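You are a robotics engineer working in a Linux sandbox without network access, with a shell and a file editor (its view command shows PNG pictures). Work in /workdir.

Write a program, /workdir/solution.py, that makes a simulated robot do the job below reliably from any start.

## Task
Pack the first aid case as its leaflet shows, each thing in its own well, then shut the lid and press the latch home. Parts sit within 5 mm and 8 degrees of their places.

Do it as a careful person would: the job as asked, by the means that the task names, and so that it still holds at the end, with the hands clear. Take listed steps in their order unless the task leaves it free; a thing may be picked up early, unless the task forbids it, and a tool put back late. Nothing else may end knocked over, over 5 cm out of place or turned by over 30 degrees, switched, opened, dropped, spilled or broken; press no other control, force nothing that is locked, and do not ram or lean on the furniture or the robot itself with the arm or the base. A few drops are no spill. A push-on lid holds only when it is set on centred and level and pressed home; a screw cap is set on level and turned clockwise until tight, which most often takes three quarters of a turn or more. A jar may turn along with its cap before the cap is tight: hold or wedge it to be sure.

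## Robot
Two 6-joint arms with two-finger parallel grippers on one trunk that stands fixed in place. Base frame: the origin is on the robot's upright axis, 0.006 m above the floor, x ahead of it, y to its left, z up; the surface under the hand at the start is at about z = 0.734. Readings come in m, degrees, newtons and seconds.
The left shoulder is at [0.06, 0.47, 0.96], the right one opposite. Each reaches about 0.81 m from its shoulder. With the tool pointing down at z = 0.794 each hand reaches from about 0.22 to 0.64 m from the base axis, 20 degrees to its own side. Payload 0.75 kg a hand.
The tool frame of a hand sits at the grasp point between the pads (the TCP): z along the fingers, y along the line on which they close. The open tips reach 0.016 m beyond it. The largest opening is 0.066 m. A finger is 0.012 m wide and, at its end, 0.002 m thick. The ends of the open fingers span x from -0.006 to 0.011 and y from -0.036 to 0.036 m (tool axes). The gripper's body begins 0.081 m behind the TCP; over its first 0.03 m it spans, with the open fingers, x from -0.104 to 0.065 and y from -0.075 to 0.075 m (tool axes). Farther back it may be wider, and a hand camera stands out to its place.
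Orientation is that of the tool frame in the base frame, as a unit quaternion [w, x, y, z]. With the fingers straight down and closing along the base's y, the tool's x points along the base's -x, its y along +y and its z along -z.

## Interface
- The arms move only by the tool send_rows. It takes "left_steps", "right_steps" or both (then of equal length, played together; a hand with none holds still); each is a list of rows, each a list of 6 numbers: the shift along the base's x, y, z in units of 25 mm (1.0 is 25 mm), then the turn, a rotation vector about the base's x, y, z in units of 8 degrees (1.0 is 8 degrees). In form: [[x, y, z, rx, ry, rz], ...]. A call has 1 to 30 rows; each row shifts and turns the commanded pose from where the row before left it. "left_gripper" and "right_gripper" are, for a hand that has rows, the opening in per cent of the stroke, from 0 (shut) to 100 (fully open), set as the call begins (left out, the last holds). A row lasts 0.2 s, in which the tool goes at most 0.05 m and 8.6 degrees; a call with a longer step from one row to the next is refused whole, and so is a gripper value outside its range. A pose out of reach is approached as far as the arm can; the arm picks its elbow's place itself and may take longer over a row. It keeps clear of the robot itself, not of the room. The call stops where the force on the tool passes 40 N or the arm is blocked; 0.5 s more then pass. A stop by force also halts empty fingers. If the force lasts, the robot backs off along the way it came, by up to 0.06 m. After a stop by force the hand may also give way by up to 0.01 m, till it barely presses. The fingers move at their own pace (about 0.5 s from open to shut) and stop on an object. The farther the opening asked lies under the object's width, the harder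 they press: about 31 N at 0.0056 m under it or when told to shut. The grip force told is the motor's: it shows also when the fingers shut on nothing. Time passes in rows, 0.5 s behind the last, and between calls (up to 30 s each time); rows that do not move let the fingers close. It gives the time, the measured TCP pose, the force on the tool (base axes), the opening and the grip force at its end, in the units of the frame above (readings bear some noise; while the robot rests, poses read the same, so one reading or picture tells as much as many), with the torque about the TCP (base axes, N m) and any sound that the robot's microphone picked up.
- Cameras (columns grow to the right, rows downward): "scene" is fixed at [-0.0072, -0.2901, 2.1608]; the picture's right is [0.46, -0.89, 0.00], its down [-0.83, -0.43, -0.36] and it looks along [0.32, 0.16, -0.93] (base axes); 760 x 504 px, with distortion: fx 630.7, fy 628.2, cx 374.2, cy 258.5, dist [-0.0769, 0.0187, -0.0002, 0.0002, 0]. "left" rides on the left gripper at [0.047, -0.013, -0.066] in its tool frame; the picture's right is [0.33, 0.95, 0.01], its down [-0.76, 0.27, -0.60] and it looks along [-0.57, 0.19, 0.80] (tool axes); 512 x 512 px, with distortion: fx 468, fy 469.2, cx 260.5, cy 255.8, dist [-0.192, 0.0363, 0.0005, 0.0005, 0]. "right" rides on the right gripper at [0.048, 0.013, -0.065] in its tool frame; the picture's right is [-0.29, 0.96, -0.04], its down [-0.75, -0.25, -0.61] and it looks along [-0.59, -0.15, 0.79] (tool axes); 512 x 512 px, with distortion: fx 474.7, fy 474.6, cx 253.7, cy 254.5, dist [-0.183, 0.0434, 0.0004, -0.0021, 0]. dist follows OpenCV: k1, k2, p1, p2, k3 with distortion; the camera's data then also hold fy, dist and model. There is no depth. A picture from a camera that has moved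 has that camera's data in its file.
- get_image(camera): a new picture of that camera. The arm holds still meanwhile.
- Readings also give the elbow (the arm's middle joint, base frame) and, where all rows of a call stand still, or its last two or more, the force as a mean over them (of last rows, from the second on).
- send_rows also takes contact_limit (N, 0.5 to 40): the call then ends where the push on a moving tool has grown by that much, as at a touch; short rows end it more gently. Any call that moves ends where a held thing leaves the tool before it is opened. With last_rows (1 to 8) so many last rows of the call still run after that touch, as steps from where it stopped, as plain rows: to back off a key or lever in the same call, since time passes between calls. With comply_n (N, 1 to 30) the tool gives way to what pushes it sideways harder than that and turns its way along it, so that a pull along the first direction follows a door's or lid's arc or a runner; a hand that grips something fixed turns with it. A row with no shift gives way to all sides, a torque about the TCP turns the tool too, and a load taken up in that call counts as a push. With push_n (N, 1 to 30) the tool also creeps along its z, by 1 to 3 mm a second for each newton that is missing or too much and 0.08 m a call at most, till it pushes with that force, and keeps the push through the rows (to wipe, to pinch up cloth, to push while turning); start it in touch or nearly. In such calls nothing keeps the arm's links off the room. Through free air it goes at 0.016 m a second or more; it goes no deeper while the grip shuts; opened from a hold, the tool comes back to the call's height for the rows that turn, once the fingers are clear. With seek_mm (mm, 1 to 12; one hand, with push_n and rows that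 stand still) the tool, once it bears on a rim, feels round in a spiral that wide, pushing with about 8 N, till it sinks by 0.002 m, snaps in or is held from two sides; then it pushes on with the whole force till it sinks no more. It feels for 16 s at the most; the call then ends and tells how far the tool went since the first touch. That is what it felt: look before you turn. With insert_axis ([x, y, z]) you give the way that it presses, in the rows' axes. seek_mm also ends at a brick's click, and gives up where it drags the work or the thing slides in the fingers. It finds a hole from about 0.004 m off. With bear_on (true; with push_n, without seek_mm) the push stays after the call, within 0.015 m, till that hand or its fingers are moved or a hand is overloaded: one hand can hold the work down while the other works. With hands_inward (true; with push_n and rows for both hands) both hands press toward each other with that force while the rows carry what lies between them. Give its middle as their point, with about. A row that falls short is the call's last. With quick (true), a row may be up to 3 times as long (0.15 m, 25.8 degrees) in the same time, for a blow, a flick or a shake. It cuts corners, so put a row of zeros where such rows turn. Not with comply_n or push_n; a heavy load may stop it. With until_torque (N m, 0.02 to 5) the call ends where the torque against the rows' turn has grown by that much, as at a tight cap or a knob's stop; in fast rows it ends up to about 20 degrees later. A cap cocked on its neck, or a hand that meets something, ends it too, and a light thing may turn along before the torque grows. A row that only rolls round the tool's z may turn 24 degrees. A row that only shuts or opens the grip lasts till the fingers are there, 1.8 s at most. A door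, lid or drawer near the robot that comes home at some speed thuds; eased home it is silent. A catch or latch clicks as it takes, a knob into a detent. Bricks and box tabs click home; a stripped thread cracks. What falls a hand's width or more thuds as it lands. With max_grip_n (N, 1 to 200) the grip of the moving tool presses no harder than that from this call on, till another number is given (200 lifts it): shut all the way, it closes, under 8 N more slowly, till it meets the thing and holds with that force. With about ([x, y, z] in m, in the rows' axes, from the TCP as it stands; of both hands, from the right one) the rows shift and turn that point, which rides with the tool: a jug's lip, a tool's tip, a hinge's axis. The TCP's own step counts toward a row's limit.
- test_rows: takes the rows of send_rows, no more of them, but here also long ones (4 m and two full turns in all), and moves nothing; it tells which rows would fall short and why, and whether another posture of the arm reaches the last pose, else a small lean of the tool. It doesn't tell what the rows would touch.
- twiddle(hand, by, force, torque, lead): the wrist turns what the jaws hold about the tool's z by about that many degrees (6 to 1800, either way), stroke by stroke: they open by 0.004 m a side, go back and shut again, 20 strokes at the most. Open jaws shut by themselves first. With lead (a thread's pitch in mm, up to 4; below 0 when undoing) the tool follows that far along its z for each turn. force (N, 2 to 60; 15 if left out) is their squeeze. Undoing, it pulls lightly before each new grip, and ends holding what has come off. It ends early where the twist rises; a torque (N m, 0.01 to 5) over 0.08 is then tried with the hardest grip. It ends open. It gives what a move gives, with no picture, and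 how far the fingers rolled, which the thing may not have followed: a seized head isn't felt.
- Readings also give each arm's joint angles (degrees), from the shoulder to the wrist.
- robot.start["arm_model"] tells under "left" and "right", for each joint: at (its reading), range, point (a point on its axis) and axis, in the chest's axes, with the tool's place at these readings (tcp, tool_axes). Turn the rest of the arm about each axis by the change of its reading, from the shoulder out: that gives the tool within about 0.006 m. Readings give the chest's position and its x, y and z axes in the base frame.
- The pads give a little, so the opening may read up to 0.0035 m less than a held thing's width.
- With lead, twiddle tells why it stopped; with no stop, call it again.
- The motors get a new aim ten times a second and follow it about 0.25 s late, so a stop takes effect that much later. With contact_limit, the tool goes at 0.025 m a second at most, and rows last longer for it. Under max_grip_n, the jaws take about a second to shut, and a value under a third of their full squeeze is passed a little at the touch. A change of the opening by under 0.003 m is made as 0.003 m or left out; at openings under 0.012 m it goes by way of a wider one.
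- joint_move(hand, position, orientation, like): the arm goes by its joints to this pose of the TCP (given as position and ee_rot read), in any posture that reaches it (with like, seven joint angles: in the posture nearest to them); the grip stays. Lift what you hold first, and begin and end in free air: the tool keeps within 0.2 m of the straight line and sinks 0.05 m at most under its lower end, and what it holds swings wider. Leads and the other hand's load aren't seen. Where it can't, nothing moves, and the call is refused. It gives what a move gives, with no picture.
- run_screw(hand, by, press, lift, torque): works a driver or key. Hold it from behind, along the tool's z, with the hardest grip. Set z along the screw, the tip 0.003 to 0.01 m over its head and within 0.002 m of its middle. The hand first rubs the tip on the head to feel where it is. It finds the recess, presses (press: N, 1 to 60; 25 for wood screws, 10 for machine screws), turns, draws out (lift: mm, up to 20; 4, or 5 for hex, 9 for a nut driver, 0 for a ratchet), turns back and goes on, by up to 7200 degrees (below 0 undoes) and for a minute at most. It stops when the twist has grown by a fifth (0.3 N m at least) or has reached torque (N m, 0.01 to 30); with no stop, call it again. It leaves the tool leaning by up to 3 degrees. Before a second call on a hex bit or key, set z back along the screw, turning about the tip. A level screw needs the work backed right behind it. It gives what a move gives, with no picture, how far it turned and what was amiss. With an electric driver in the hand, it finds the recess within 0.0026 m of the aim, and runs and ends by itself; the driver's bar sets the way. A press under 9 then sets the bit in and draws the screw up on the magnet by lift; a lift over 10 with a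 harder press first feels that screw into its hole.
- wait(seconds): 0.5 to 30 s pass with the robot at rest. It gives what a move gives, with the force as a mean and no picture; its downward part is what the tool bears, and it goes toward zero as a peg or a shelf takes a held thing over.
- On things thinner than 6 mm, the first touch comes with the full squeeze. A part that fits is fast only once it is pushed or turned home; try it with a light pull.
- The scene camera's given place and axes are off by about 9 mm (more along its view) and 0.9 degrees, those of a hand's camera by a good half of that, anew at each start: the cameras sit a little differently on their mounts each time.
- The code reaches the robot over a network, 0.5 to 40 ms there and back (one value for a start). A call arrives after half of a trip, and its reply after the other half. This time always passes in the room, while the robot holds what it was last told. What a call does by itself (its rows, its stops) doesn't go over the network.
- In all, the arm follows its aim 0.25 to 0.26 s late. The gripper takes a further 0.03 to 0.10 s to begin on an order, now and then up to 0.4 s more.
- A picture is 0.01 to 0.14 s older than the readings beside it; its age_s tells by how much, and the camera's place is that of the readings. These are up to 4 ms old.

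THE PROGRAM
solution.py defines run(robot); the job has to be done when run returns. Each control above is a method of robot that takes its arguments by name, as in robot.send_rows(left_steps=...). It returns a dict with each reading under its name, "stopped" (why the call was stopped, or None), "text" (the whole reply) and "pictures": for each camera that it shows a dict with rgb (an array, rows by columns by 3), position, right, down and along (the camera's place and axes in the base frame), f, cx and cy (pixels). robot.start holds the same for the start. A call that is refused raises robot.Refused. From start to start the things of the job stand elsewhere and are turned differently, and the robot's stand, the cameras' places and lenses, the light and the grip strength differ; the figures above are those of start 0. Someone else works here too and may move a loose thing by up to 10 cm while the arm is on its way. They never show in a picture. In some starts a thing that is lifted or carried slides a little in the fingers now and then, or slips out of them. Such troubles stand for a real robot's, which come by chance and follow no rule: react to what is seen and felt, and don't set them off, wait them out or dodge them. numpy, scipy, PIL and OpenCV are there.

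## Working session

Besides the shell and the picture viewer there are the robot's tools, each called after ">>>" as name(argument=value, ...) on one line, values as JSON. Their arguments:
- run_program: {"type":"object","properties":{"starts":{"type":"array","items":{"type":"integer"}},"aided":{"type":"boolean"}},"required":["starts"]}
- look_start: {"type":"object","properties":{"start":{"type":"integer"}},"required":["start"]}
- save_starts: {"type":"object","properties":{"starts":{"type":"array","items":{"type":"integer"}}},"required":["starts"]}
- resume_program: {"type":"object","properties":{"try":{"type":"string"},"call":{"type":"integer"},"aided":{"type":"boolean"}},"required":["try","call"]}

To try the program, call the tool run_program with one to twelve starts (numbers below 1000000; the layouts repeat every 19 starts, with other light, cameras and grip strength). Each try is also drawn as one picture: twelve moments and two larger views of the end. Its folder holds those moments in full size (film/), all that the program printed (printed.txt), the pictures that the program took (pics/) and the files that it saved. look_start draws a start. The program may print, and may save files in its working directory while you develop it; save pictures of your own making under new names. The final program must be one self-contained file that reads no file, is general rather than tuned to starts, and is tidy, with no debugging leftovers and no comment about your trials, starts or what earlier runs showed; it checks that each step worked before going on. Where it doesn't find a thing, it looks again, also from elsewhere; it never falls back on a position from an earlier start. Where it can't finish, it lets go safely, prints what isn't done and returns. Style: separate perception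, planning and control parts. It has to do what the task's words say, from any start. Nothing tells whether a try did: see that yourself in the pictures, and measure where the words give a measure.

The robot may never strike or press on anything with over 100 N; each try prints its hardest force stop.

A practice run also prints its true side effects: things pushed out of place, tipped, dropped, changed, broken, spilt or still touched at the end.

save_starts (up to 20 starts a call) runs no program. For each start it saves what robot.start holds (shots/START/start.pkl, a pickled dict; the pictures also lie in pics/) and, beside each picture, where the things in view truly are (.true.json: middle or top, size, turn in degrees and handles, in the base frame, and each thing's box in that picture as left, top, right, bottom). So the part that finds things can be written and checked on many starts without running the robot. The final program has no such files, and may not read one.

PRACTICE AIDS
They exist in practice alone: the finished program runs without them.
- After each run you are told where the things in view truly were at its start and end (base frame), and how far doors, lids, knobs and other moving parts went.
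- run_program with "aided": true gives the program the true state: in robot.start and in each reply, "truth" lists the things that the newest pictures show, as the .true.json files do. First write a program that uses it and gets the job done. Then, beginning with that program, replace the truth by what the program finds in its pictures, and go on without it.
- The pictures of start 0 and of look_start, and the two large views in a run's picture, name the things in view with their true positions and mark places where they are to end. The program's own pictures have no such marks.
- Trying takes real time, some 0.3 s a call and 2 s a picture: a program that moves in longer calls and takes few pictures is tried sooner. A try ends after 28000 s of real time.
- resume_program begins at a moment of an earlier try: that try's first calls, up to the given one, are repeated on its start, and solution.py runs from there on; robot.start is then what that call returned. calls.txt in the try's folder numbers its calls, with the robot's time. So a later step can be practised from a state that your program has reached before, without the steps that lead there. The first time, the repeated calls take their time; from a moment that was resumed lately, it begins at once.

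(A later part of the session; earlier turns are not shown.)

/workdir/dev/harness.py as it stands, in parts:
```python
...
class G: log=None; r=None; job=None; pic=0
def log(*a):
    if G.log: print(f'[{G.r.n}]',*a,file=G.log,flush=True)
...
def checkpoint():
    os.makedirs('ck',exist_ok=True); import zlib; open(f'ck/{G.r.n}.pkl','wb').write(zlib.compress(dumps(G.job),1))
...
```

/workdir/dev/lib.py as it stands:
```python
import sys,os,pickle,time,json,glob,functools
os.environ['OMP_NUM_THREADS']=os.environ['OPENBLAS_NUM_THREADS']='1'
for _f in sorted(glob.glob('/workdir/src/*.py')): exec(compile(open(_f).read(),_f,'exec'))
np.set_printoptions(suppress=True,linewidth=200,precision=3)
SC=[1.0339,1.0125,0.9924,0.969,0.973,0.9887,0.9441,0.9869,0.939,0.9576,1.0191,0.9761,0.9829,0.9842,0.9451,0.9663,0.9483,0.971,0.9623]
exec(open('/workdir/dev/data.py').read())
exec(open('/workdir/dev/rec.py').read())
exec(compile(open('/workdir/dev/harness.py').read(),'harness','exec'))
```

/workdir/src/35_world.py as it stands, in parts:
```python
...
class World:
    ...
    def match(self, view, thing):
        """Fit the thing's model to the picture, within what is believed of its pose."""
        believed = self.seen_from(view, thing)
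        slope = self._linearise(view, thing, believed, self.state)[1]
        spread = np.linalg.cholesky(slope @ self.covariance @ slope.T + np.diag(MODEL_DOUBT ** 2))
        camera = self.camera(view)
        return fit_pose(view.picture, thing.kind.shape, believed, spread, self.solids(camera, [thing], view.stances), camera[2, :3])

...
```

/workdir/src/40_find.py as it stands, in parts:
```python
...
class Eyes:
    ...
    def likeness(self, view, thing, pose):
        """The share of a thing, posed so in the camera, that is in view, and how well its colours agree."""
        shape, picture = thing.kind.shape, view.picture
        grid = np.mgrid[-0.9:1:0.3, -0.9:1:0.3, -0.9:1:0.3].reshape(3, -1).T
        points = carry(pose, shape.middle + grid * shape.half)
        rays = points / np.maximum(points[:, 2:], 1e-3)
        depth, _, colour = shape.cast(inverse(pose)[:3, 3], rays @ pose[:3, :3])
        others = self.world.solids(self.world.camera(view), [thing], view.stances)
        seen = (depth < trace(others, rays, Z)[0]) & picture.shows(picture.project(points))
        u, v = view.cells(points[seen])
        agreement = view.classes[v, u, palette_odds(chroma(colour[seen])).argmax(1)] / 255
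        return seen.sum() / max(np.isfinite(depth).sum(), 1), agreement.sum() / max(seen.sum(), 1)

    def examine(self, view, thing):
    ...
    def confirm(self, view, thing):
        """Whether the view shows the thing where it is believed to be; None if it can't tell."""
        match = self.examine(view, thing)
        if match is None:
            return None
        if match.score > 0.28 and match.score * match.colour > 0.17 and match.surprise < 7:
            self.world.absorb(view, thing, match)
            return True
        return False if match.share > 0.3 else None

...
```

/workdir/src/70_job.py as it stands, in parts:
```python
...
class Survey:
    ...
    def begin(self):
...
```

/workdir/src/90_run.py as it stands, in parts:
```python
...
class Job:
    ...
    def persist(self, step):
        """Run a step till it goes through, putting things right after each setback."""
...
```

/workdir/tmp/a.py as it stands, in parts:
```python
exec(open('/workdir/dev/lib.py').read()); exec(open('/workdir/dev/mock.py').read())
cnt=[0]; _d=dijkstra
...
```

```bash
cd /workdir; cat src/55_tasks.py
```

```text
PICK_PLAY, PLACE_PLAY = 12 * MM, 5 * MM  # how much wider than a thing the jaws open around it
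SET_DOWN, SKEWED, SLIDE, HOPELESS = 4.0, 7.0, 7.0, 30.0  # costs, against about 1 for an easy hold


@dataclass
class Move:
    """One pick and place."""
    thing: Thing
    hand: str
    grip: np.ndarray  # the tool's pose in the thing's frame
    held: np.ndarray  # the same once the jaws have squared the thing up
    width: float
    goal: object  # a seat, or a pose on the table
    cost: float
    nudged: tuple = ()  # neighbours that the fingers may push aside


def risk(cost):
    """One hard move is worse than several fairly easy ones."""
    return cost + cost ** 2 / 12


def tool_choices(grasps, symmetry, poses):
    """Pose number, grasp number, tool pose and awkwardness of every hold that points downward."""
    frames = poses[:, None] @ symmetry
    rise, cant = (frames[..., 2, :3] @ grasps.poses[:, :3, axis].T for axis in (2, 1))
    index = pose, twin, grasp = np.nonzero((rise < -0.15) & (np.abs(cant) < 0.4))
    return pose, grasp, frames[pose, twin] @ grasps.poses[grasp], 10 * cant[index] ** 2 + 1 + rise[index]


class Options:
    """All ways for the hands to hold a thing at some poses; clearances are checked on demand."""

    def __init__(self, motion, obstacles, kind, grasps, hands, poses, costs, plays):
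        self.motion, self.obstacles, self.kind, self.poses = motion, obstacles, kind, poses
        pose, grasp, tool, cost = tool_choices(grasps, kind.symmetry, poses)
        parts = []
        for hand in hands:
            wrist = tool[:, :3, 3] - WRIST * tool[:, :3, 2]
            k = np.flatnonzero(np.linalg.norm(wrist - SHOULDER[hand], axis=1) < 0.605)
            q, raised = solve_joints(hand, tool[k]), solve_joints(hand, shift(z=0.045) @ tool[k])
            glance = np.arccos(-tool[k, 2, :3] @ motion.world.mount(hand)[:3, 2])
            total = (np.maximum(motion.strain(hand, q), motion.strain(hand, raised)) + 0.8 * glance ** 2
                     + cost[k] + costs[pose[k]] + grasps.costs[grasp[k]] / 2)
            good = np.isfinite(total) & (np.abs(raised - q).max(1) < 40 * DEG)
            parts.append((k[good], np.full(good.sum(), HANDS.index(hand)), q[good], total[good]))
        k, self.hand, self.q, self.cost = (np.concatenate(column) for column in zip(*parts))
        self.pose, self.tool, self.width = pose[k], tool[k], grasps.widths[grasp[k]]
        self.hold, self.holds = 2 * grasp[k] + self.hand, 2 * len(grasps.poses)
        self.opening = np.minimum(self.width + plays[self.pose], STROKE)
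        self.checked = np.zeros(len(k), bool)

    def check(self, ranking, count=300):
        """Add the cost of clearance to the best-ranked options that lack it."""
        waiting = np.flatnonzero(~self.checked & np.isfinite(ranking))
        picks = waiting[np.argsort(ranking[waiting])[:count + self.checked.sum() // 4]]
        for hand, opening in set(zip(self.hand[picks], self.opening[picks])):
            part = picks[(self.hand[picks] == hand) & (self.opening[picks] == opening)]
            body = Body(self.motion.world, HANDS[hand], opening)
            self.cost[part] += tightness(self.obstacles.clearance(body, self.q[part]))
        self.checked[picks] = True

    def straddle(self, among, pose):
        """Strike off those of these options whose open fingers would come down on the thing at a pose."""
        tips = np.reshape([finger_points(side, STROKE, np.arange(-40, 17, 8)) for side in (-1, 1)], (-1, 3))
        tips, blocks = carry(inverse(pose) @ self.tool[among], tips), self.kind.shape.blocks
        gap = block_distance(tips[:, :, None] - blocks[:, :3], blocks[:, 3:]).min((1, 2), initial=1)
        self.cost[among] += np.where(gap > 5 * MM, 0, np.inf)

    def usable(self, k):
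        """Is there a way out with the thing? If not, the option is struck off."""
        world = self.motion.world
        load = carry(inverse(self.tool[k]) @ self.poses[self.pose[k]], thin_out(self.kind.shape.skin, 150) * world.scale)
        if self.motion.way_out(Body(world, HANDS[self.hand[k]], self.width[k], load), self.obstacles, self.tool[k]) is None:
            self.cost[k] = np.inf
        return np.isfinite(self.cost[k])

    def cheapest(self, among=True):
        for _ in range(60):
            ranking = np.where(among, self.cost, np.inf)
            if not np.isfinite(ranking).any():
                break
            k = ranking.argmin()
            if not self.checked[k]:
                self.check(ranking)
            elif self.usable(k):
                return k
        return None

    def chain(self, starts, goals):
        """First pick, first place and cost of the cheapest moves from one of the starts to a goal."""
        for _ in range(80):
            table = np.full((len(self.poses), self.holds), np.inf)
            np.minimum.at(table, (self.pose, self.hold), self.cost)
            come, come_holding = self._spread(table, starts)
            go, go_holding = self._spread(table, goals)
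            picking = come[self.pose] + self.cost + go_holding[self.hold]
            placing = come_holding[self.hold] + self.cost + go[self.pose]
            ranking = np.minimum(picking, placing)
            if not np.isfinite(ranking).any():
                break
            if not self.checked[ranking < ranking.min() + 1e-6].all():
                self.check(ranking)
                continue
            pick = np.where(starts[self.pose], picking, np.inf).argmin()
            place = np.where((self.hold == self.hold[pick]) & ~starts[self.pose], placing, np.inf).argmin()
            if self.usable(pick) and self.usable(place):
                return pick, place, picking[pick]
        return None

    @staticmethod
    def _spread(table, ends):
        """Least cost between the ends and each pose, and between them and each hold."""
        poses = np.where(ends, 0, np.inf)
        for _ in range(3):
            holds = (poses[:, None] + table).min(0)
            poses = np.minimum(poses, (holds + table).min(1) + SET_DOWN)
        return poses, (poses[:, None] + table).min(0)


class PackingPlanner:
    """Decides which hand takes which thing how, and where it puts it."""

    def __init__(self, world, motion):
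        self.world, self.motion = world, motion

    def options(self, kind, obstacles, poses, costs=0.0, plays=PICK_PLAY):
        grasps = Grasps(scaled(kind.grasps.poses, self.world.scale), kind.grasps.widths * self.world.scale, kind.grasps.costs)
        blank = np.zeros(len(poses))
        return Options(self.motion, obstacles, kind, grasps, HANDS, np.array(poses), costs + blank, plays + blank)

    def releases(self, goal):
        """The poses at which a thing may be let go for a goal, with their costs and plays."""
        if not isinstance(goal, Seat):
            poses = goal.reshape(-1, 4, 4)
            return poses, np.zeros(len(poses)), np.full(len(poses), PICK_PLAY)
        poses, costs = goal.releases()
        return self.world.holder_pose(goal) @ scaled(poses, self.world.scale), costs, np.full(len(costs), PLACE_PLAY)

    def spots(self, thing, obstacles, rests, margin=0.012):
        """Free poses for a thing on the table, within reach of either hand or of both."""
        world, kind = self.world, thing.kind
        grid = np.mgrid[-0.31:0.2:0.015, -0.55:0.5:0.015, 0:1].reshape(3, -1).T
        places = carry(shift(z=world.table) @ world.desk, grid)
        low, high = (obstacles.room(places + height * Z) for height in (0.02, 0.11))
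        low = np.minimum(low, DESK[0] + grid[:, 0] + 0.01) - np.sort(kind.shape.half)[1]
        free = np.where(low > margin, np.minimum(low, 0.06) / 0.06 + np.minimum(high, 0.12) / 0.24, -np.inf)
        spans = [np.linalg.norm((places - SHOULDER[hand])[:, :2], axis=1) for hand in HANDS]
        left, right = (np.maximum(np.abs(span - 0.42) - 0.12, 0) ** 2 / 0.12 ** 2 for span in spans)
        chosen = []
        for stretch, count in ((left + right, 5), (left + 0.04 * right, 2), (right + 0.04 * left, 2)):
            for _ in range(count):
                chosen.append(places[np.argmax(free - stretch)])
                free[np.linalg.norm(places - chosen[-1], axis=1) < 0.05] = -np.inf
        poses = []
        for rest in rests:
            turns = [0] if kind.round and rest[2, 2] > 0.5 else range(0, 360 if kind is TRAY else 180, 30)
            poses += [shift(*place) @ turn(2, a * DEG) @ scaled(rest, world.scale) for place in chosen for a in turns]
        points = world.points(thing, np.array(poses), 40)
        on_desk = np.all(np.abs(carry(inverse(world.desk), points)[..., :2]) < DESK - 0.015, (1, 2))
        return np.array(poses)[on_desk & (obstacles.room(points).min(1) > margin)]

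    def skews(self, thing):
        """Poses into which the closing jaws would turn a thing that they can't meet squarely."""
        kind, here = thing.kind, self.world.pose(thing)
        upright, top = abs(here[2, 2]) > 0.7, shift(z=kind.shape.half[2] - 0.01)
        if kind is TRAY or (kind.round and upright):
            return []
        return [shift(*here[:3, 3]) @ turn(2, spin * DEG) @ scaled(here, 0) @ top @ turn(1, lean * DEG) @ inverse(top)
                for spin in (0, -25, 25) for lean in (0, -22, 22)[:1 + 2 * upright]][1:]

    def _move(self, thing, skews, stops, goals, seat=None, nudged=()):
        """The first move of the best chain, by way of any stops, to one of the goals."""
        poses, costs, plays = goals
        here = self.world.pose(thing)
        role = np.repeat(range(4), (1, len(skews), len(stops), len(poses)))
        options = self.options(thing.kind, Obstacles.around(self.world, [thing, *nudged]), [here, *skews, *stops, *poses],
                               np.r_[np.where(role == 1, SKEWED, 0)[role < 3], costs],
                               np.r_[np.where(role == 1, STROKE, PICK_PLAY)[role < 3], plays])
        options.straddle(role[options.pose] == 1, here)
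        found = options.chain(role < 2, role == 3)
        if found is None:
            return None
        pick, place, cost = found
        start, end = options.pose[[pick, place]]
        return Move(thing, HANDS[options.hand[pick]], *inverse(options.poses[[0, start]]) @ options.tool[pick],
                    options.width[pick], seat if seat and role[end] == 3 else options.poses[end], cost, nudged)

    def towards(self, thing, seat, nudged=()):
        """The next move that brings a thing nearer to its seat, or None."""
        move = self._move(thing, [], [], self.releases(seat), seat, nudged)
        for rests, enough in ((thing.kind.rests[:1], 12), (thing.kind.rests, HOPELESS)):
            if move and move.cost < enough:
                break
            stops = self.spots(thing, Obstacles.around(self.world, [thing]), rests)
            move = self._move(thing, self.skews(thing), stops, self.releases(seat), seat, nudged) or move
        return move

    def aside(self, thing, reserved):
        """A move of a thing to a spot away from the reserved shapes, where it can be taken up again."""
        obstacles = Obstacles.around(self.world, [thing], extra=reserved)
        poses = self.spots(thing, obstacles, thing.kind.rests[:1], 0.033)
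        if not len(poses):
            return None
        later, costs = self.options(thing.kind, obstacles, poses), np.full(len(poses), np.inf)
        later.check(later.cost + self.motion.random.uniform(0, 3, len(later.cost)), 3000)
        far = int(self.world.pose(self.world.first(CASE))[1, 3] > 0)
        np.minimum.at(costs, later.pose[later.checked], (later.cost + (later.hand == far))[later.checked])
        return self._move(thing, self.skews(thing), [], (poses, costs, np.full(len(poses), PICK_PLAY)))

    def pairs(self):
        """The empty seats of the leaflet's first unfinished step, each with the things that fit it."""
        world = self.world
        step = next(step for step in STEPS if not all(world.filled(seat) for seat in step))
        return {seat: [thing for thing in world.all(seat.kind) if not thing.seat] for seat in step if not world.filled(seat)}

    def packing_move(self):
        for seat, things in self.pairs().items():
            moves = [move for thing in things if (move := self.towards(thing, seat))]
            if moves:
                return min(moves, key=lambda move: move.cost)
        return None

    def freeing_move(self):
        """A move that frees a hemmed-in thing from its neighbour, or None."""
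        world = self.world
        for seat, things in self.pairs().items():
            for thing in things:
                gaps = {other: np.linalg.norm(world.points(thing)[:, None] - world.points(other), axis=-1).min()
                        for other in world.things if other is not thing and other.kind is not CASE and not other.seat}
                near = sorted(gaps, key=gaps.get)[:3]
                for count, other in enumerate(near, 1):
                    move = self.towards(thing, seat, near[:count])
                    if move:
                        reserved = [(HAND, world.pose(thing) @ move.grip, 1)]
                        move = self.aside(other, reserved) or (move if gaps[other] < 0.02 else None)
                    if move:
                        return move
        return None

    def placing(self, thing, width, goal):
        """Where to let go of a held thing, given how it sits in the hand; None if it can't be done."""
        grasp = Grasps(inverse(self.world.in_hand(thing))[None], np.array([width]), np.zeros(1))
        options = Options(self.motion, Obstacles.around(self.world), thing.kind, grasp, [thing.holder], *self.releases(goal))
        k = options.cheapest()
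        return None if k is None else options.tool[k] @ self.world.in_hand(thing)


class CasePlanner:
    """Decides whether the case should be slid to where its wells and the things are easier to reach."""

    def __init__(self, world, packing):
        self.world, self.packing = world, packing
        self.wrists, self.facing = {}, None

    def _wrists(self, seat):
        """Places of the wrist in the case's frame from which a seat can be filled, with their costs."""
        if seat not in self.wrists:
            world, grasps = self.world, seat.kind.grasps
            grasps = Grasps(scaled(grasps.poses, world.scale), grasps.widths * world.scale, grasps.costs)
            poses, costs, _ = self.packing.releases(seat)
            placed = [(CASE.shape, world.within(CASE, np.eye(4)))] + world.covers()
            placed += [(other.kind.shape, world.seat_pose(other)) for other in SEATS[:SEATS.index(seat)]]
            obstacles = Obstacles(world, [(shape, pose, world.scale) for shape, pose in placed])
            _, grasp, tool, _ = tool_choices(grasps, seat.kind.symmetry, np.array(seat.kind.rests[:1]))
            picking = np.full(len(grasps.poses), np.inf)
            np.minimum.at(picking, grasp, (np.arccos(np.minimum(-tool[:, 2, 2], 1)) / (45 * DEG)) ** 4)
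            pose, grasp, tool, cost = tool_choices(grasps, seat.kind.symmetry, poses)
            cost = cost + costs[pose] + grasps.costs[grasp] + picking[grasp]
            some = np.argsort(cost + self.packing.motion.random.uniform(0, 25, len(cost)))[:7000]
            tool, cost, widths = tool[some], cost[some], grasps.widths[grasp[some]]
            for width in np.unique(widths):
                body = Body(world, "left", width + PLACE_PLAY, limbs=False)
                cost[widths == width] += tightness(obstacles.clearance(body, tool[widths == width, None]))
            order = np.argsort(cost)[:np.isfinite(cost).sum()]
            wrists = (inverse(placed[0][1]) @ tool[order] @ shift(z=-WRIST))[:, :3, 3]
            keep = np.unique(np.round(wrists / 0.02), axis=0, return_index=True)[1]
            self.wrists[seat] = wrists[keep], cost[order][keep]
        return self.wrists[seat]

    def _placing_costs(self, thing, seat, poses):
        """Roughly what it would cost to fill a seat with the case at each of the poses."""
        wrists, costs = self._wrists(seat)
        best = np.full(len(poses), HOPELESS)
        for hand in HANDS:
            span = np.linalg.norm(carry(poses, wrists) + 0.03 * Z - SHOULDER[hand], axis=-1)
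            cost = (costs + np.exp(np.minimum(span - 0.588, 0.1) / 0.008)).min(1, initial=HOPELESS)
            fetch = np.linalg.norm((self.world.pose(thing)[:3, 3] - SHOULDER[hand])[:2])
            best = np.minimum(best, cost + SET_DOWN * np.clip((fetch - 0.62) / 0.1, 0, 1))
        return best

    def _picking_costs(self, thing, gone, bulk, shifts):
        """What it would cost to take up a thing after each of the case's shifts."""
        world, skews = self.world, self.packing.skews(thing)
        options = self.packing.options(thing.kind, Obstacles.around(world, gone), [world.pose(thing), *skews],
                                       np.r_[0, [SKEWED] * len(skews)])
        options.check(options.cost, 1500)
        order = np.argsort(options.cost)
        order = order[options.checked[order] & np.isfinite(options.cost[order])]
        order = order[np.sort(np.unique(np.round(options.q[order] / (15 * DEG)), axis=0, return_index=True)[1])]
        best = np.full(len(shifts), HOPELESS)
        for k in np.r_[order[:20], thin_out(order[20:], 40)]:
            hand, worse = HANDS[options.hand[k]], best > options.cost[k] + 0.5
            gap = bulk.clearance(Body(world, hand, options.opening[k]), inverse(shifts[worse, None]) @ link_frames(hand, options.q[k]))
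            best[worse] = np.minimum(best[worse], options.cost[k] + tightness(gap - 4 * MM))
        return best

    def _shapes(self):
        world = self.world
        return [(shape, pose, world.scale) for shape, pose in [(CASE_BULK, world.within(CASE, np.eye(4)))] + world.covers()]

    def _ways(self):
        """Slides that keep the case on the table and off the walls, with their costs; the first is none."""
        world, here = self.world, self.world.within(CASE, np.eye(4))
        self.facing = heading(here[:3, 0]) if self.facing is None else self.facing
        dx, dy, spin = np.c_[np.zeros(3), np.mgrid[-0.22:0.09:0.02, -0.24:0.25:0.02, -24:25:12].reshape(3, -1)]
        spin = np.r_[0, wrap(self.facing + spin[1:] * DEG - heading(here[:3, 0]))]
        steps = np.c_[np.c_[dx, dy, 0 * dx] @ here[:3, :3], 0 * dx, 0 * dx, spin]
        ways = here @ to_pose(np.linspace(0, 1, 7)[:, None] * steps[:, None]) @ inverse(here)
        outline = np.vstack([carry(pose, thin_out(shape.skin, 60) * scale) for shape, pose, scale in self._shapes()])
        fixed = Obstacles.around(world, world.things)
        free = [k for k, way in enumerate(ways) if np.linalg.norm(steps[k]) > 0.015
                and fixed.room(carry(way[2::2], outline)).min() > 0.025
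                and carry(inverse(world.desk) @ way[-1], outline[:60])[:, 0].min() > 0.02 - DESK[0]]
        return ways[[0] + free], np.r_[0, (SLIDE + 15 * np.hypot(dx, dy) + 0.06 * np.abs(spin) / DEG)[free]]

    def _estimates(self, ways, urgent):
        """Roughly what packing would cost after each slide, and which things must first make room."""
        world, total, blocking, helps = self.world, 0, {}, not urgent
        bulk, goals = Obstacles(world, self._shapes()), ways[:, -1] @ world.within(CASE, np.eye(4))
        gone = [thing for thing in world.things if thing.kind is CASE or thing.seat]
        for seat in (seat for seat in SEATS if not world.filled(seat)):
            thing = next(thing for thing in world.all(seat.kind) if thing not in gone)
            gone.append(thing)
            points = world.points(thing, most=30)
            gaps = np.array([bulk.distances(carry(inverse(way), points))[..., len(ROOM.blocks):].min((1, 2)) for way in ways])
            picking = self._picking_costs(thing, gone + world.all(seat.kind), bulk, ways[:, -1])
            picking[(gaps < np.minimum(gaps[:, :1] - 3 * MM, [0.012] * 6 + [0.03])).any(1)] = np.inf
            clearing = picking[0] + SET_DOWN if picking[0] < HOPELESS else np.inf
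            blocking[thing], picking = picking > clearing, np.minimum(picking, clearing)
            placing = self._placing_costs(thing, seat, goals)
            total = total + risk(np.minimum(picking + placing, np.maximum(picking, HOPELESS)))
            helps = helps | ((seat in urgent) & (np.maximum(picking, placing) < HOPELESS))
        return np.where(helps, total, np.inf), blocking

    def _rehearse(self, way, blockers, urgent, limit):
        """The cost of all packing that is left, planned in full, and the moves that make the slide."""
        world, case, moves = self.world, self.world.first(CASE), []
        reserved = [(shape, step @ pose, scale) for shape, pose, scale in self._shapes() for step in way[2::2]]
        for thing in blockers + [case] * (not np.allclose(way[-1], np.eye(4))):
            moves.append(self._slide(case, way[::3] @ world.pose(case)) if thing is case else self.packing.aside(thing, reserved))
            if not moves[-1]:
                return np.inf, []
            world.put(thing, moves[-1].goal, np.zeros(6))
        total = np.inf if urgent and not self.packing.packing_move() else sum(risk(move.cost) for move in moves)
        for seat in SEATS:
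            if total < limit and not world.filled(seat):
                alike = [thing for thing in world.all(seat.kind) if not thing.seat]
                move = next(filter(None, (self.packing.towards(thing, seat, alike) for thing in alike)), None)
                thing, total = (move.thing, total + risk(move.cost)) if move else (alike[0], total + risk(HOPELESS))
                world.put(thing, world.seat_pose(seat), np.zeros(6), world.first(seat.holder))
                thing.seat = seat
        return total, moves

    def moves(self, urgent=()):
        """Moves that clear the way and slide the case; none if it is best left where it is.

        One of the urgent seats must be within reach afterwards.
        """
        ways, efforts = self._ways()
        estimates, blocking = self._estimates(ways, urgent)
        corners = carry(ways[:, -1] @ self.world.within(CASE, np.eye(4)), np.array([0.13 * X, -0.13 * X]))
        least, best = np.inf, []
        for attempt in range(25):
            k = (estimates + efforts).argmin()
            if estimates[k] == np.inf or (attempt >= 6 and least < estimates[k] + 10 * attempt):
                break
            with self.world.supposing():
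                blockers = [thing for thing in blocking if blocking[thing][k]]
                cost, moves = self._rehearse(ways[k], blockers, urgent, least - efforts[k])
            if cost + efforts[k] < least:
                least, best = cost + efforts[k], moves
            similar = np.linalg.norm(corners - corners[k], axis=-1).max(1) < 0.035 + 0.02 * (cost == np.inf)
            estimates[1:][similar[1:]] = estimates[k] = np.inf
        return best

    def _slide(self, case, poses):
        """The hold by which one hand can slide the case through the poses."""
        options = self.packing.options(CASE, Obstacles.around(self.world), poses)
        options.check(np.where(options.pose == 0, options.cost, np.inf), 2000)
        options.obstacles = Obstacles.around(self.world, [thing for thing in self.world.things if thing is case or thing.seat])
        options.check(options.cost, 2000)
        table = np.full((len(poses), options.holds), np.inf)
        table[options.pose, options.hold] = options.cost
        ranking = np.where(options.pose == 0, table.sum(0)[options.hold], np.inf)
        if not np.isfinite(ranking).any():
            return None
        k = ranking.argmin()
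        grip = inverse(poses[0]) @ options.tool[k]
        return Move(case, HANDS[options.hand[k]], grip, grip, options.width[k], poses[-1], ranking[k])
```

```bash
cd /workdir; python3 - <<'E'
import re
p='src/40_find.py'; s=open(p).read()
s=s.replace("""        return seen.sum() / max(np.isfinite(depth).sum(), 1), agreement.sum() / max(seen.sum(), 1)
""","""        glare = picture.raw[2 * v, 2 * u].min(-1) > 170
        telling = np.where(glare, np.maximum(agreement, 0.2), 1)
        return seen.sum() / max(np.isfinite(depth).sum(), 1), agreement.sum() / max(telling.sum(), 1)
""")
s=s.replace("if match.score > 0.28 and match.score * match.colour > 0.17 and","if match.score > 0.28 and match.score * max(match.colour, 0.35) > 0.17 and")
open(p,'w').write(s)
E
python3 dev/show.py 014_start1 208:yello 224:yello 241:yello; cat dev/harness.py dev/rec.py; cat src/30_edges.py; ls runs/014_start1/ck; tail -3 runs/014_start1/calls.txt | cut -c1-200
```

```text
import io,traceback
class Pk(pickle.Pickler):
    def persistent_id(s,o):
        if isinstance(o,Kind): return ('k',o.name)
        if isinstance(o,Seat): return ('s',SEATS.index(o))
        if isinstance(o,type) and globals().get(o.__name__) is o: return ('c',o.__name__)
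        if isinstance(o,Recorder): return ('r',0)
class Up(pickle.Unpickler):
    def persistent_load(s,p): return {'k':KINDS,'s':SEATS,'c':globals(),'r':[getattr(s,'robot',None)]}[p[0]][p[1]]
def dumps(o): f=io.BytesIO(); Pk(f).dump(o); return f.getvalue()
def loads(b,robot=None): u=Up(io.BytesIO(b)); u.robot=robot; return u.load()
def snap(w):
    L=w.lenses; w.lenses=None; b=dumps(w); w.lenses=L; return b
class G: log=None; r=None; job=None; pic=0
def log(*a):
    if G.log: print(f'[{G.r.n}]',*a,file=G.log,flush=True)
def mm(v): return ' '.join(f'{x*1e3:.1f}' for x in v)
def dg(v): return ' '.join(f'{x/DEG:.1f}' for x in v)
def st6(T): s=to_step(T); return f'({mm(s[:3])} | {dg(s[3:])})'
def short(k): return {'small':k.name[6:10],'first':'case','lift ':'tray','plast':'reel','red b':'pot'}.get(k.name[:5],k.name[:5].strip())
def hook(cls,name):
    def deco(f):
        old=getattr(cls,name); setattr(cls,name,lambda s,*a,**k:f(old,s,*a,**k))
    return deco
def install():
    @hook(Eyes,'take')
    def _(old,s,hand):
        v=old(s,hand); G.r.note('view',dict(n=G.r.n,world=snap(s.world),gain=v.picture.gain.copy(),tag=sys._getframe(2).f_code.co_name)); log('PIC',hand[0],*[f.name for f in traceback.extract_stack()[:-2] if ('70_' in f.filename or '80_' in f.filename) and f.name!='look_at'][-2:]); return v
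    @hook(Eyes,'examine')
    def _(old,s,v,t,*a):
        m=old(s,v,t,*a)
        if m and sys._getframe(2).f_code.co_name not in('_try','suppose') and sys._getframe(3).f_code.co_name!='suppose' and (t.holder or t.kind is CASE or m.score<.3 or m.surprise>4 or t is getattr(G,'thing',0)): log(f'   {short(t.kind)} sc {m.score:.2f} col {m.colour:.2f} sh {m.share:.2f} n {m.count} sur {m.surprise:.1f}')
        return m
    @hook(Eyes,'suppose')
    def _(old,s,V,t,p,sp):
        r=old(s,V,t,p,sp); log(f'   suppose {len(V)} {r[0]:.2f}',mm((r[1]-p)[:3,3]),dg([twist(t.kind,r[1],p)])); return r
    @hook(Arm,'follow')
    def _(old,s,legs,*a,**k):
        q0=s.world.stances[s.hand].q; T0=s.world.tool(s.hand)
        try: old(s,legs,*a,**k)
        finally:
            T=tool_pose(s.hand,legs[-1][-1]); W=s.world.tool(s.hand); who=sys._getframe(3).f_code.co_name
            if who not in('look_at','park'): log(' move',s.hand[0],who,'by',mm(T[:3,3]-T0[:3,3]),'miss',mm(W[:3,3]-T[:3,3]),'|',dg(to_step(W@inverse(T))[3:]),'F',np.round(s.reply[s.hand+'_force']),'w',s.reply[s.hand+'_width'],s.reply['stopped'] or '',s.reply.get('sound') or '')
            G.r.note('follow',dict(h=s.hand,who=who,q0=q0,goal=legs[-1][-1],got=s.world.joints(s.hand),lead=s.lead))
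    @hook(Arm,'grip')
    def _(old,s,o,*a,**k):
        r=old(s,o,*a,**k); log(f' grip {s.hand[0]} {o*1e3:.1f} -> {r*1e3:.1f}',s.reply[s.hand+'_gripper_force'],s.reply.get('sound') or ''); return r
    @hook(Packer,'inspect_load')
    def _(old,s,h,*a):
        t=s.world.load(h); b=s.world.in_hand(t); r=old(s,h,*a); log(' load shift',st6(shift(*-PAD)@s.world.in_hand(t)@inverse(b)@shift(*PAD))); return r
    @hook(Packer,'witness')
    def _(old,s,h,seat,*a):
        w=s.world; t=w.load(h); f=lambda:inverse(w.holder_pose(seat))@w.pose(t); b=f(); r=old(s,h,seat,*a); log(' witness shift',mm(f()[:3,3]-b[:3,3]),'|',dg(to_step(f()@inverse(b))[3:])); return r
    @hook(Packer,'let_go')
    def _(old,s,m,seat):
        w=s.world
        if seat: H=inverse(w.holder_pose(seat)); log(' release at',mm((H@w.pose(m.thing)-H@w.seat_pose(seat))[:3,3]),dg([twist(m.thing.kind,w.pose(m.thing),w.seat_pose(seat))]),'tilt',dg([np.arccos(-w.tool(m.hand)[2,2])]))
        return old(s,m,seat)
    @hook(Packer,'carry_out')
    def _(old,s,m):
        w=s.world; checkpoint(); G.thing=m.thing; txt=f'{short(m.thing.kind)} {m.hand[0]} {"seat" if isinstance(m.goal,Seat) else "spot"} c{m.cost:.0f}'; log('MOVE',txt,'grip',st6(m.grip),'cpu',round(time.process_time())); n=G.r.n
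        try: old(s,m)
        finally:
            if isinstance(m.goal,Seat) and m.thing in w.things: H=inverse(w.holder_pose(m.goal)); txt+=' ['+mm((H@w.pose(m.thing)-H@w.seat_pose(m.goal))[:3,3])+' / '+dg([twist(m.thing.kind,w.pose(m.thing),w.seat_pose(m.goal))])+']'
            log('DONE',txt,repr(sys.exc_info()[1] or ''))
def checkpoint():
    os.makedirs('ck',exist_ok=True); import zlib; open(f'ck/{G.r.n}.pkl','wb').write(zlib.compress(dumps(G.job),1))
def load_job(d,n,robot=None):
    import zlib; return loads(zlib.decompress(open(f'/workdir/runs/{d}/ck/{n}.pkl','rb').read()),robot)
def begin(robot,resume=None):
    G.r=Recorder(robot); G.log=open('log.txt','w'); install()
    if resume: G.job=load_job(*resume,G.r); G.r.n=resume[1]; refresh(G.job)
    else: G.job=Job(G.r)
    return G.job
def views_of(d,want=None):
    """(call number, world before the view was used, view, reply)"""
    for n,kw,o in records(d):
        if n=='get_image': last=o; h=kw['camera']
        elif n=='note' and kw=='view' and (want is None or o['n'] in want):
            w=loads(o['world']); p=Picture(last['pictures'][h]); p.hide_fingers(w.mount(h),w.stances[h].opening); p.gain=o['gain']; v=View(h,p,w.stances,classify(p)); v.tag=o['tag']; yield o['n'],w,v,last
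            if want is not None and o['n']>=max(want): return
def survey_report(w,s):
    """errors of found things against the truth, after removing the best rigid plane motion"""
    T=[(KINDS[t['name']],item_pose(t,s)) for t in truths(s) if t['name'] in KINDS]; P=[]
    for t in w.things:
        c=[p for k,p in T if k is t.kind]
        if c: P.append((t,w.pose(t),min(c,key=lambda p:np.linalg.norm((p-w.pose(t))[:2,3]))))
    if not P: return 'nothing'
    d=np.array([(a-b)[:3,3] for t,a,b in P]); m=np.median(d,0)
    out=f'n {len(w.things)} scale {w.scale-SC[s%19]:+.3f} med {mm(m)} '
    for (t,a,b),e in zip(P,d-m):
        if np.linalg.norm(e)>.005 or twist(t.kind,a,b)>3*DEG: out+=f'{short(t.kind)} {np.linalg.norm(e)*1e3:.0f}/{twist(t.kind,a,b)/DEG:.0f} '
    return out+' missing '+','.join(short(k) for k in w.missing())
def start_no(): return int(os.getcwd().split('start')[-1])
def refresh(job):
    """give an old checkpoint the parts that the code has gained since"""
    if not hasattr(job,'case_planner'): job.case_planner=CasePlanner(job.world,job.planner)
    job.setbacks=0
    for a in job.hands.arms.values(): a.gripped=getattr(a,'gripped',None)
def cached_case_moves(job,key):
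    f=f'/workdir/tmp/casemoves_{key}.pkl'; w=job.world
    if not os.path.exists(f): ms=job.case_planner.moves(); open(f,'wb').write(dumps([(w.things.index(m.thing),m) for m in ms]))
    ms=loads(open(f,'rb').read())
    for i,m in ms: m.thing=w.things[i]
    return [m for i,m in ms]
class Recorder:
    """wraps the robot and logs every call (pictures as png bytes)"""
    def __init__(s,r):
        s.r=r; s.start=r.start; s.Refused=r.Refused; s.f=open('rec.pkl','wb'); s.n=0; pickle.dump(('start',{},s.pack(r.start)),s.f)
    def pack(s,o):
        o=dict(o); o['pictures']={c:{**p,'rgb':cv2.imencode('.png',p['rgb'],[cv2.IMWRITE_PNG_COMPRESSION,1])[1]} for c,p in (o.get('pictures') or {}).items()}; return o
    def note(s,name,data): pickle.dump(('note',name,data),s.f); s.f.flush()
    def __getattr__(s,name):
        def call(**kw):
            o=getattr(s.r,name)(**kw); s.n+=1; pickle.dump((name,kw,s.pack(o)),s.f); s.f.flush(); return o
        return call
def records(d):
    f=open(f'/workdir/runs/{d}/rec.pkl','rb')
    while True:
        try: n,kw,o=pickle.load(f)
        except EOFError: return
        if n!='note':
            for p in o['pictures'].values(): p['rgb']=cv2.imdecode(p['rgb'],1)
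        yield n,kw,o
def replay(d):
    """yields (world, view, note) with things started from the truth"""
    lay=int(d.split('start')[1])%19
    class R:
        def get_image(s,camera): return s.o
    r=R()
    for n,kw,o in records(d):
        if n=='start':
            w=World(o); E=Eyes(r,w); T=truths(lay); w.state[SCALE]=SC[lay]; w.covariance[SCALE,SCALE]=1e-8; w.state[HEIGHT]=np.median([t['foot_top_z'][0] for t in T if 'foot_top_z' in t])
            for t in T:
                if t['name'] in KINDS: w.add(KINDS[t['name']],item_pose(t,lay),doubt(.5,.5,3 if t['name']==CASE.name else .3,.1,.1,1))
        elif n=='get_image': r.o=o; v=E.take(kw['camera'])
        elif n=='note': yield w,v,o
        elif 'left_position' in o:
            for h in HANDS: w.move(h,read_joints(o,h),o[h+'_width'])
def old_records(d):
    st,log=pickle.load(open(f'/workdir/runs/{d}/log.pkl','rb')); yield 'start',{},st
    for l in log:
        if l['kind']!='pic':
            if 'o' in l: yield 'send_rows',{},l['o']
        elif l['h']!='scene': yield 'get_image',dict(camera=l['h']),dict(pictures={l['h']:l['pic']}); yield 'note','view',dict(tag=l.get('tag'))
_records=records
def records(d): return _records(d) if os.path.exists(f'/workdir/runs/{d}/rec.pkl') else old_records(d)
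def calibrated(d):
    """world (with truth things) and views of a run, calibrated; cached"""
    V=[]
    for w,v,o in replay(d): V.append(v); v.picture._smooth=None
    f=f'/workdir/tmp/cal_{d}.pkl'
    if not os.path.exists(f):
        for rep in range(2):
            for v in V:
                for h in HANDS: w.forget_drift(h)
                for t in w.things:
                    if t.kind in(CASE,TRAY) or rep:
                        m=w.match(v,t)
                        if m and m.score>.4 and m.count>(300,80)[rep]: w.absorb(v,t,m)
                v.picture._smooth=None
        for h in HANDS: w.forget_drift(h)
        pickle.dump((w.state,w.covariance),open(f,'wb'))
    w.state,w.covariance=pickle.load(open(f,'rb')); return w,V
SURVEYS=[d[14:] for d in sorted(glob.glob('/workdir/runs/006_*'))]
# ==================================================================================================
# Perception
# ==================================================================================================


def chroma(rgb):
    """Red and blue against green, as logarithms: nearly the same in light and shade."""
    log = np.log(np.asarray(rgb, np.float32) + 15)
    return np.stack([log[..., 0] - log[..., 1], log[..., 2] - log[..., 1]], -1)


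def tint_distance(seen, wanted):
    """How far a chroma lies from the wanted one, which shade and glare may have paled."""
    part = np.clip((seen * wanted).sum(-1) / ((wanted ** 2).sum(-1) + 1e-6), 0.5, 1.25)
    return np.linalg.norm(seen - part[..., None] * wanted, axis=-1)


class Picture:
    """A camera picture freed of its distortion."""

    def __init__(self, data):
        height, width = data["rgb"].shape[:2]
        margin = 24
        self.size = np.array([width, height]) + 2 * margin
        self.focal = float(data["f"])
        self.centre = np.array([data["cx"], data["cy"]]) + margin
        lens = np.array([[data["f"], 0, data["cx"]], [0, data.get("fy", data["f"]), data["cy"]], [0, 0, 1]])
        ideal = np.array([[self.focal, 0, self.centre[0]], [0, self.focal, self.centre[1]], [0, 0, 1]])
        u, v = cv2.initUndistortRectifyMap(lens, np.array(data.get("dist", np.zeros(5)), float), None,
                                           ideal, tuple(self.size), cv2.CV_32FC1)
        self.raw = cv2.remap(np.ascontiguousarray(data["rgb"]), u, v, cv2.INTER_CUBIC,
                             borderMode=cv2.BORDER_REPLICATE)
        self.valid = (u > 1) & (u < width - 2) & (v > 1) & (v < height - 2)
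        self.gain = np.ones(3, np.float32)
        self._smooth = None

    @property
    def rgb(self):
        if self._smooth is None:
            self._smooth = cv2.GaussianBlur(self.raw.astype(np.float32), (0, 0), 0.6)
        return self._smooth

    def project(self, points):
        return points[..., :2] / np.maximum(points[..., 2:], 1e-4) * self.focal + self.centre

    def rays(self, pixels):
        flat = (pixels - self.centre) / self.focal
        return np.concatenate([flat, np.ones_like(flat[..., :1])], -1)

    def shows(self, pixels):
        index = np.clip(np.round(pixels), 0, self.size - 1).astype(int)
        inside = np.all((pixels > 0) & (pixels < self.size - 1), -1)
        return inside & self.valid[index[..., 1], index[..., 0]]

    def fingers(self, mount, opening, margin):
        """Where the fingers come in the picture, widened by `margin` pixels."""
        mask = np.zeros(self.valid.shape, np.uint8)
        for side in (-1, 1):
            points = carry(inverse(mount), finger_points(side, opening, np.arange(16, -60, -4)).reshape(-1, 3))
            outline = cv2.convexHull(self.project(points[points[:, 2] > 0.012]).astype(np.int32))
            cv2.fillConvexPoly(mask, outline, 1)
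            cv2.polylines(mask, [outline], True, 1, 2 * margin)
        return mask > 0

    def hide_fingers(self, mount, opening):
        dark = (self.rgb.max(-1) < 62) & (np.ptp(self.rgb, axis=-1) < 14) & self.fingers(mount, opening, 30)
        dark = cv2.morphologyEx(dark.astype(np.uint8), cv2.MORPH_OPEN, np.ones((5, 5)))
        self.valid &= cv2.dilate(dark, np.ones((9, 9))) == 0

    def colours(self, pixels):
        return self.gain * cv2.remap(self.rgb, pixels.astype(np.float32), None, cv2.INTER_LINEAR,
                                     borderMode=cv2.BORDER_REPLICATE)


def trace(solids, rays, up):
    """Depth, shaded colour and owner of what each ray meets among (shape, pose in the camera)."""
    depth, owner = np.full(len(rays), np.inf), np.full(len(rays), -1)
    colour = np.tile(np.array(TABLE, float), (len(rays), 1))
    directions = unit(rays)
    for number, (shape, pose) in enumerate(solids):
        middle = pose[:3, :3] @ shape.middle + pose[:3, 3]
        near = np.flatnonzero(middle @ middle - (directions @ middle) ** 2 < shape.reach ** 2)
        t, normal, paint = shape.cast(inverse(pose)[:3, 3], rays[near] @ pose[:3, :3])
        first = t < depth[near]
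        light = 0.45 + 0.55 * np.clip(normal[first] @ (up @ pose[:3, :3]), 0, 1)
        depth[near[first]], owner[near[first]] = t[first], number
        colour[near[first]] = paint[first] * light[:, None]
    return depth, colour, owner


class EdgeMatch:
    """The visible edges of one shape, each with the picture's edges that it might belong to.

    A step is a small motion of the shape in its own frame; `spread` is a square root of the
    covariance that is believed for it.
    """

    CANDIDATES = 8

    def __init__(self, picture, shape, pose, others, up, spread, most):
        edges = shape.edges_from(inverse(pose)[:3, 3])
        points = carry(pose, edges[:, :3])
        keep = np.flatnonzero((points[:, 2] > 0.015) & picture.shows(picture.project(points)))
        keep = thin_out(keep, 3 * most)
        solids = [(shape, pose)] + others
        depth = trace(solids, points[keep] / points[keep, 2:], up)[0]
        keep = thin_out(keep[depth > points[keep, 2] - 1.5 * MM], most)
        self.count = len(keep)
        if self.count < 8:
            return
        local, points, tangent = edges[keep, :3], points[keep], edges[keep, 3:] @ pose[:3, :3].T
        self.index, self.pixels = keep, picture.project(points)
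        along = unit(picture.project(points + 1e-4 * tangent) - self.pixels)
        self.normals = np.c_[-along[:, 1], along[:, 0]]
        self.zoom = picture.focal / points[:, 2]
        slope = np.c_[self.normals, -(self.normals * points[:, :2]).sum(1) / points[:, 2]]
        slope = self.zoom[:, None] * slope @ pose[:3, :3]
        self.jacobian = np.c_[slope, np.cross(local, slope)]
        self.doubt = np.sqrt(np.mean(np.sum((self.jacobian @ spread) ** 2, 1)))
        self.range = int(np.clip(3.5 * self.doubt + 5, 7, 110))
        sides = [trace(solids, picture.rays(self.pixels + k * 1.2 * self.normals), up) for k in (-1, 1)]
        self._search(picture, along, sides)

    def _search(self, picture, along, sides):
        offsets = np.arange(-self.range - 2, self.range + 3)
        track = self.pixels[:, None] + offsets[:, None] * self.normals[:, None]
        strips = [picture.colours(track + k * 2.0 * along[:, None]) for k in (-1, 0, 1)]
        strip = sum(strips) / 3
        across = np.linalg.norm(strip[:, 2:] - strip[:, :-2], axis=-1)
        lengthwise = np.linalg.norm(strips[2] - strips[0], axis=-1)[:, 2:-2] / 2
        before, peak, after = across[:, :-2], across[:, 1:-1], across[:, 2:]
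        seen = strip[:, :-4], strip[:, 4:]
        contrast = peak / (3 + 0.02 * (seen[0] + seen[1]).mean(-1))
        quality = (peak > before) * (peak >= after) * picture.shows(track[:, 2:-2])
        quality = quality * contrast ** 2 / (contrast ** 2 + 1) * peak ** 2 / (peak ** 2 + 6 * lengthwise ** 2 + 1)
        for colour, (_, wanted, owner) in zip(seen, sides):
            tint = chroma(wanted)[:, None]
            miss = tint_distance(chroma(colour), tint) / (0.14 + 0.2 * np.linalg.norm(tint, axis=-1))
            floor = np.where(owner == 0, 0.15, 0.6)[:, None]
            quality = quality * (floor + (1 - floor) * np.exp(-0.5 * miss ** 2))
        step = np.log((sides[1][1] + 15) / (sides[0][1] + 15))
        agreement = (unit(np.log((seen[1] + 15) / (seen[0] + 15))) * unit(step)[:, None]).sum(-1)
        trust = np.clip(np.linalg.norm(step, axis=-1), 0, np.where((sides[0][2] == 0) & (sides[1][2] == 0), 0.9, 0.6))
        quality = quality * (1 - trust[:, None] * np.clip(0.8 - agreement, 0, 1))
        place = offsets[2:-2] + np.clip(0.5 * (after - before) / (2 * peak - before - after + 1e-6), -0.5, 0.5)
        best = np.argsort(-quality, 1)[:, :self.CANDIDATES]
        self.place, self.quality = np.take_along_axis(place, best, 1), np.take_along_axis(quality, best, 1)

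    def _support(self, moved, width):
        return self.quality * np.exp(-0.5 * ((self.place - moved[..., None]) / width) ** 2)

    def explore(self, mean, spread, random):
        """The step that fits best, by a random search that narrows down from the belief."""
        effect, start = self.jacobian @ spread, self.jacobian @ mean
        grid = np.arange(-self.range - 3, self.range + 3.01, 0.5)
        rows = np.arange(self.count) * len(grid)
        guesses = random.normal(size=(2500 if self.doubt > 6 else 600, 6)) * 1.2
        width, jitter = max(1.2, 0.22 * self.doubt), 0.35
        inner = np.linalg.cholesky(np.linalg.inv(effect.T @ effect / self.count / max(self.doubt / 2, 1) ** 2 + np.eye(6)))
        for _ in range(7):
            table = self._support(np.tile(grid[:, None], self.count), width).max(-1).T
            table[:, [0, -1]] = 0
            cell = np.clip(np.round((guesses @ effect.T + start - grid[0]) * 2), 0, len(grid) - 1)
            score = table.ravel()[cell.astype(int) + rows].mean(1) - 0.002 * (guesses ** 2).sum(1)
            elite = guesses[np.argsort(-score)[:25]]
            guesses = np.vstack([elite, np.repeat(elite, 16, 0) + jitter * random.normal(size=(400, 6)) @ inner.T])
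            width, jitter = max(1.2, 0.68 * width), 0.72 * jitter
        return mean + spread @ elite[0]

    def refine(self, step, mean, spread):
        """Least squares from `step` on; leaves the measurement in `normal`, `pull` and `score`."""
        noise = np.hypot(0.6, 0.2 * MM * self.zoom)
        for widen in (3.0, 3.0, 2.2, 2.2, 1.6, 1.6, 1.6):
            support = self._support(self.jacobian @ step, widen * noise[:, None])
            self.target = self.place[np.arange(self.count), support.argmax(1)]
            self.weight = support.max(1)
            weighted = self.jacobian.T * self.weight / noise ** 2 * min(1.0, 70 / self.count)
            self.normal, self.pull = weighted @ self.jacobian, weighted @ self.target
            step = mean + spread @ np.linalg.solve(spread.T @ self.normal @ spread + np.eye(6),
                                                   spread.T @ (self.pull - self.normal @ mean))
        self.score = self.weight.mean()
        return step


def thin_out(items, most):
    return items[np.linspace(0, len(items) - 1, most).astype(int)] if len(items) > most else items


def fit_pose(picture, shape, believed, spread, others, up):
    """Fits a shape to a picture; gives None where too little of it is in view."""
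    random, pose = np.random.default_rng(0), believed
    for stage in range(4):
        mean = to_step(inverse(pose) @ believed)
        narrow = (1.0, 0.25, 0.0, 0.0)[stage]
        match = EdgeMatch(picture, shape, pose, others, up, spread * narrow, 250 if narrow else 600)
        if match.count < 8:
            return None
        step = np.zeros(6)
        if match.doubt > 1.0:
            step = match.explore(mean * (stage == 0), spread * narrow, random)
        step = match.refine(step, mean, spread)
        if stage < 3:
            pose = pose @ to_pose(step)
    match.about, match.pose = pose, pose @ to_pose(step)
    match.surprise = np.linalg.norm(np.linalg.solve(spread, step - mean))
    return match


131.pkl
154.pkl
184.pkl
202.pkl
217.pkl
234.pkl
241.pkl
239 585.1 s send_rows
240 586.9 s send_rows
241 586.9 s get_image
```

```bash
cd /workdir; cat > solution.py <<'E'
exec(open('/workdir/dev/lib.py').read())
PATIENCE=4
def run(robot):
    job=begin(robot,('014_start1',202)); w=job.world
    try: job.persist(job.pack)
    except Exception as e: print(repr(e)[:100]); log(traceback.format_exc())
    checkpoint(); print(G.r.n,round(time.process_time()))
E
```

```text
(no output)
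```

>>> resume_program(try="014_start1", call=202)

```text
start 1: the program ran to its end; ended at 692 s after 97 calls; force stops 0; side effects: fa roll0 is still touched; picture: runs/015_start1/film.png
truly, at the start (base frame, m): first aid case middle [0.46, -0.057, 0.784], turned -80.0 degrees; white dressing carton middle [0.505, -0.453, 0.754], turned 130.0 degrees; purple lozenge carton middle [0.364, 0.341, 0.761], turned -84.0 degrees; yellow plaster carton middle [0.547, 0.125, 0.775], turned 77.0 degrees; small saline bottle middle [0.421, 0.17, 0.795], turned 67.0 degrees; small antiseptic bottle middle [0.28, 0.094, 0.795], turned 39.0 degrees; red balm pot middle [0.525, -0.284, 0.758], turned 18.0 degrees; long crepe bandage middle [0.46, 0.305, 0.75]; long crepe bandage middle [0.26, 0.269, 0.75]; long crepe bandage middle [0.589, 0.304, 0.75]; lift out tray middle [0.401, -0.305, 0.75], turned -85.0 degrees; short crepe bandage middle [0.357, 0.263, 0.748]; plaster tape reel middle [0.565, -0.363, 0.749], turned -148.0 degrees; plaster tape reel middle [0.634, -0.154, 0.749], turned -99.0 degrees; case lid middle [0.601, -0.032, 0.907], turned to 110.0 degrees (shut 0.0, open 110.0); green latch middle [0.615, -0.029, 1.007], turned to 70.0 degrees (shut 0.0, open 80.0)
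truly, at the end (base frame, m): first aid case middle [0.404, -0.041, 0.784], turned -102.0 degrees; white dressing carton middle [0.423, 0.049, 0.759], turned -103.0 degrees; purple lozenge carton middle [0.442, -0.011, 0.766], turned 77.0 degrees; yellow plaster carton middle [0.39, -0.098, 0.78], turned 78.0 degrees; small saline bottle middle [0.421, 0.17, 0.795], turned 67.0 degrees; small antiseptic bottle middle [0.28, 0.094, 0.795], turned 39.0 degrees; red balm pot middle [0.375, 0.003, 0.764], turned -29.0 degrees; long crepe bandage middle [0.462, 0.303, 0.75]; long crepe bandage middle [0.26, 0.269, 0.75]; long crepe bandage middle [0.589, 0.304, 0.75]; lift out tray middle [0.401, -0.305, 0.75], turned -85.0 degrees; short crepe bandage middle [0.357, 0.263, 0.748]; plaster tape reel middle [0.565, -0.363, 0.749], turned -148.0 degrees; plaster tape reel middle [0.634, -0.154, 0.749], turned -99.0 degrees; green plug middle [0.481, 0.599, 0.743], turned 144.0 degrees; black plug middle [0.583, 0.661, 0.743], turned -175.0 degrees
truly, parts that move: case lid turns from 0 (shut) to 110 (open) degrees: 110 at the start, 110 to 110 on the way, 110 at the end; green latch turns from 0 (shut) to 80 (open) degrees: 70 at the start, 70 to 70 on the way, 70 at the end; green case handle turns from 0 (shut) to 90 (open) degrees: 0 at the start, 0 to 0 on the way, 0 at the end
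Trying again: the grip on the long crepe bandage is 12 mm wide.
Trying again: the grip on the long crepe bandage is 13 mm wide.
Trying again: the grip on the long crepe bandage is 13 mm wide.
Trying again: the grip on the long crepe bandage is 13 mm wide.
Setback('the grip on the long crepe bandage is 13 mm wide')
299 13
```

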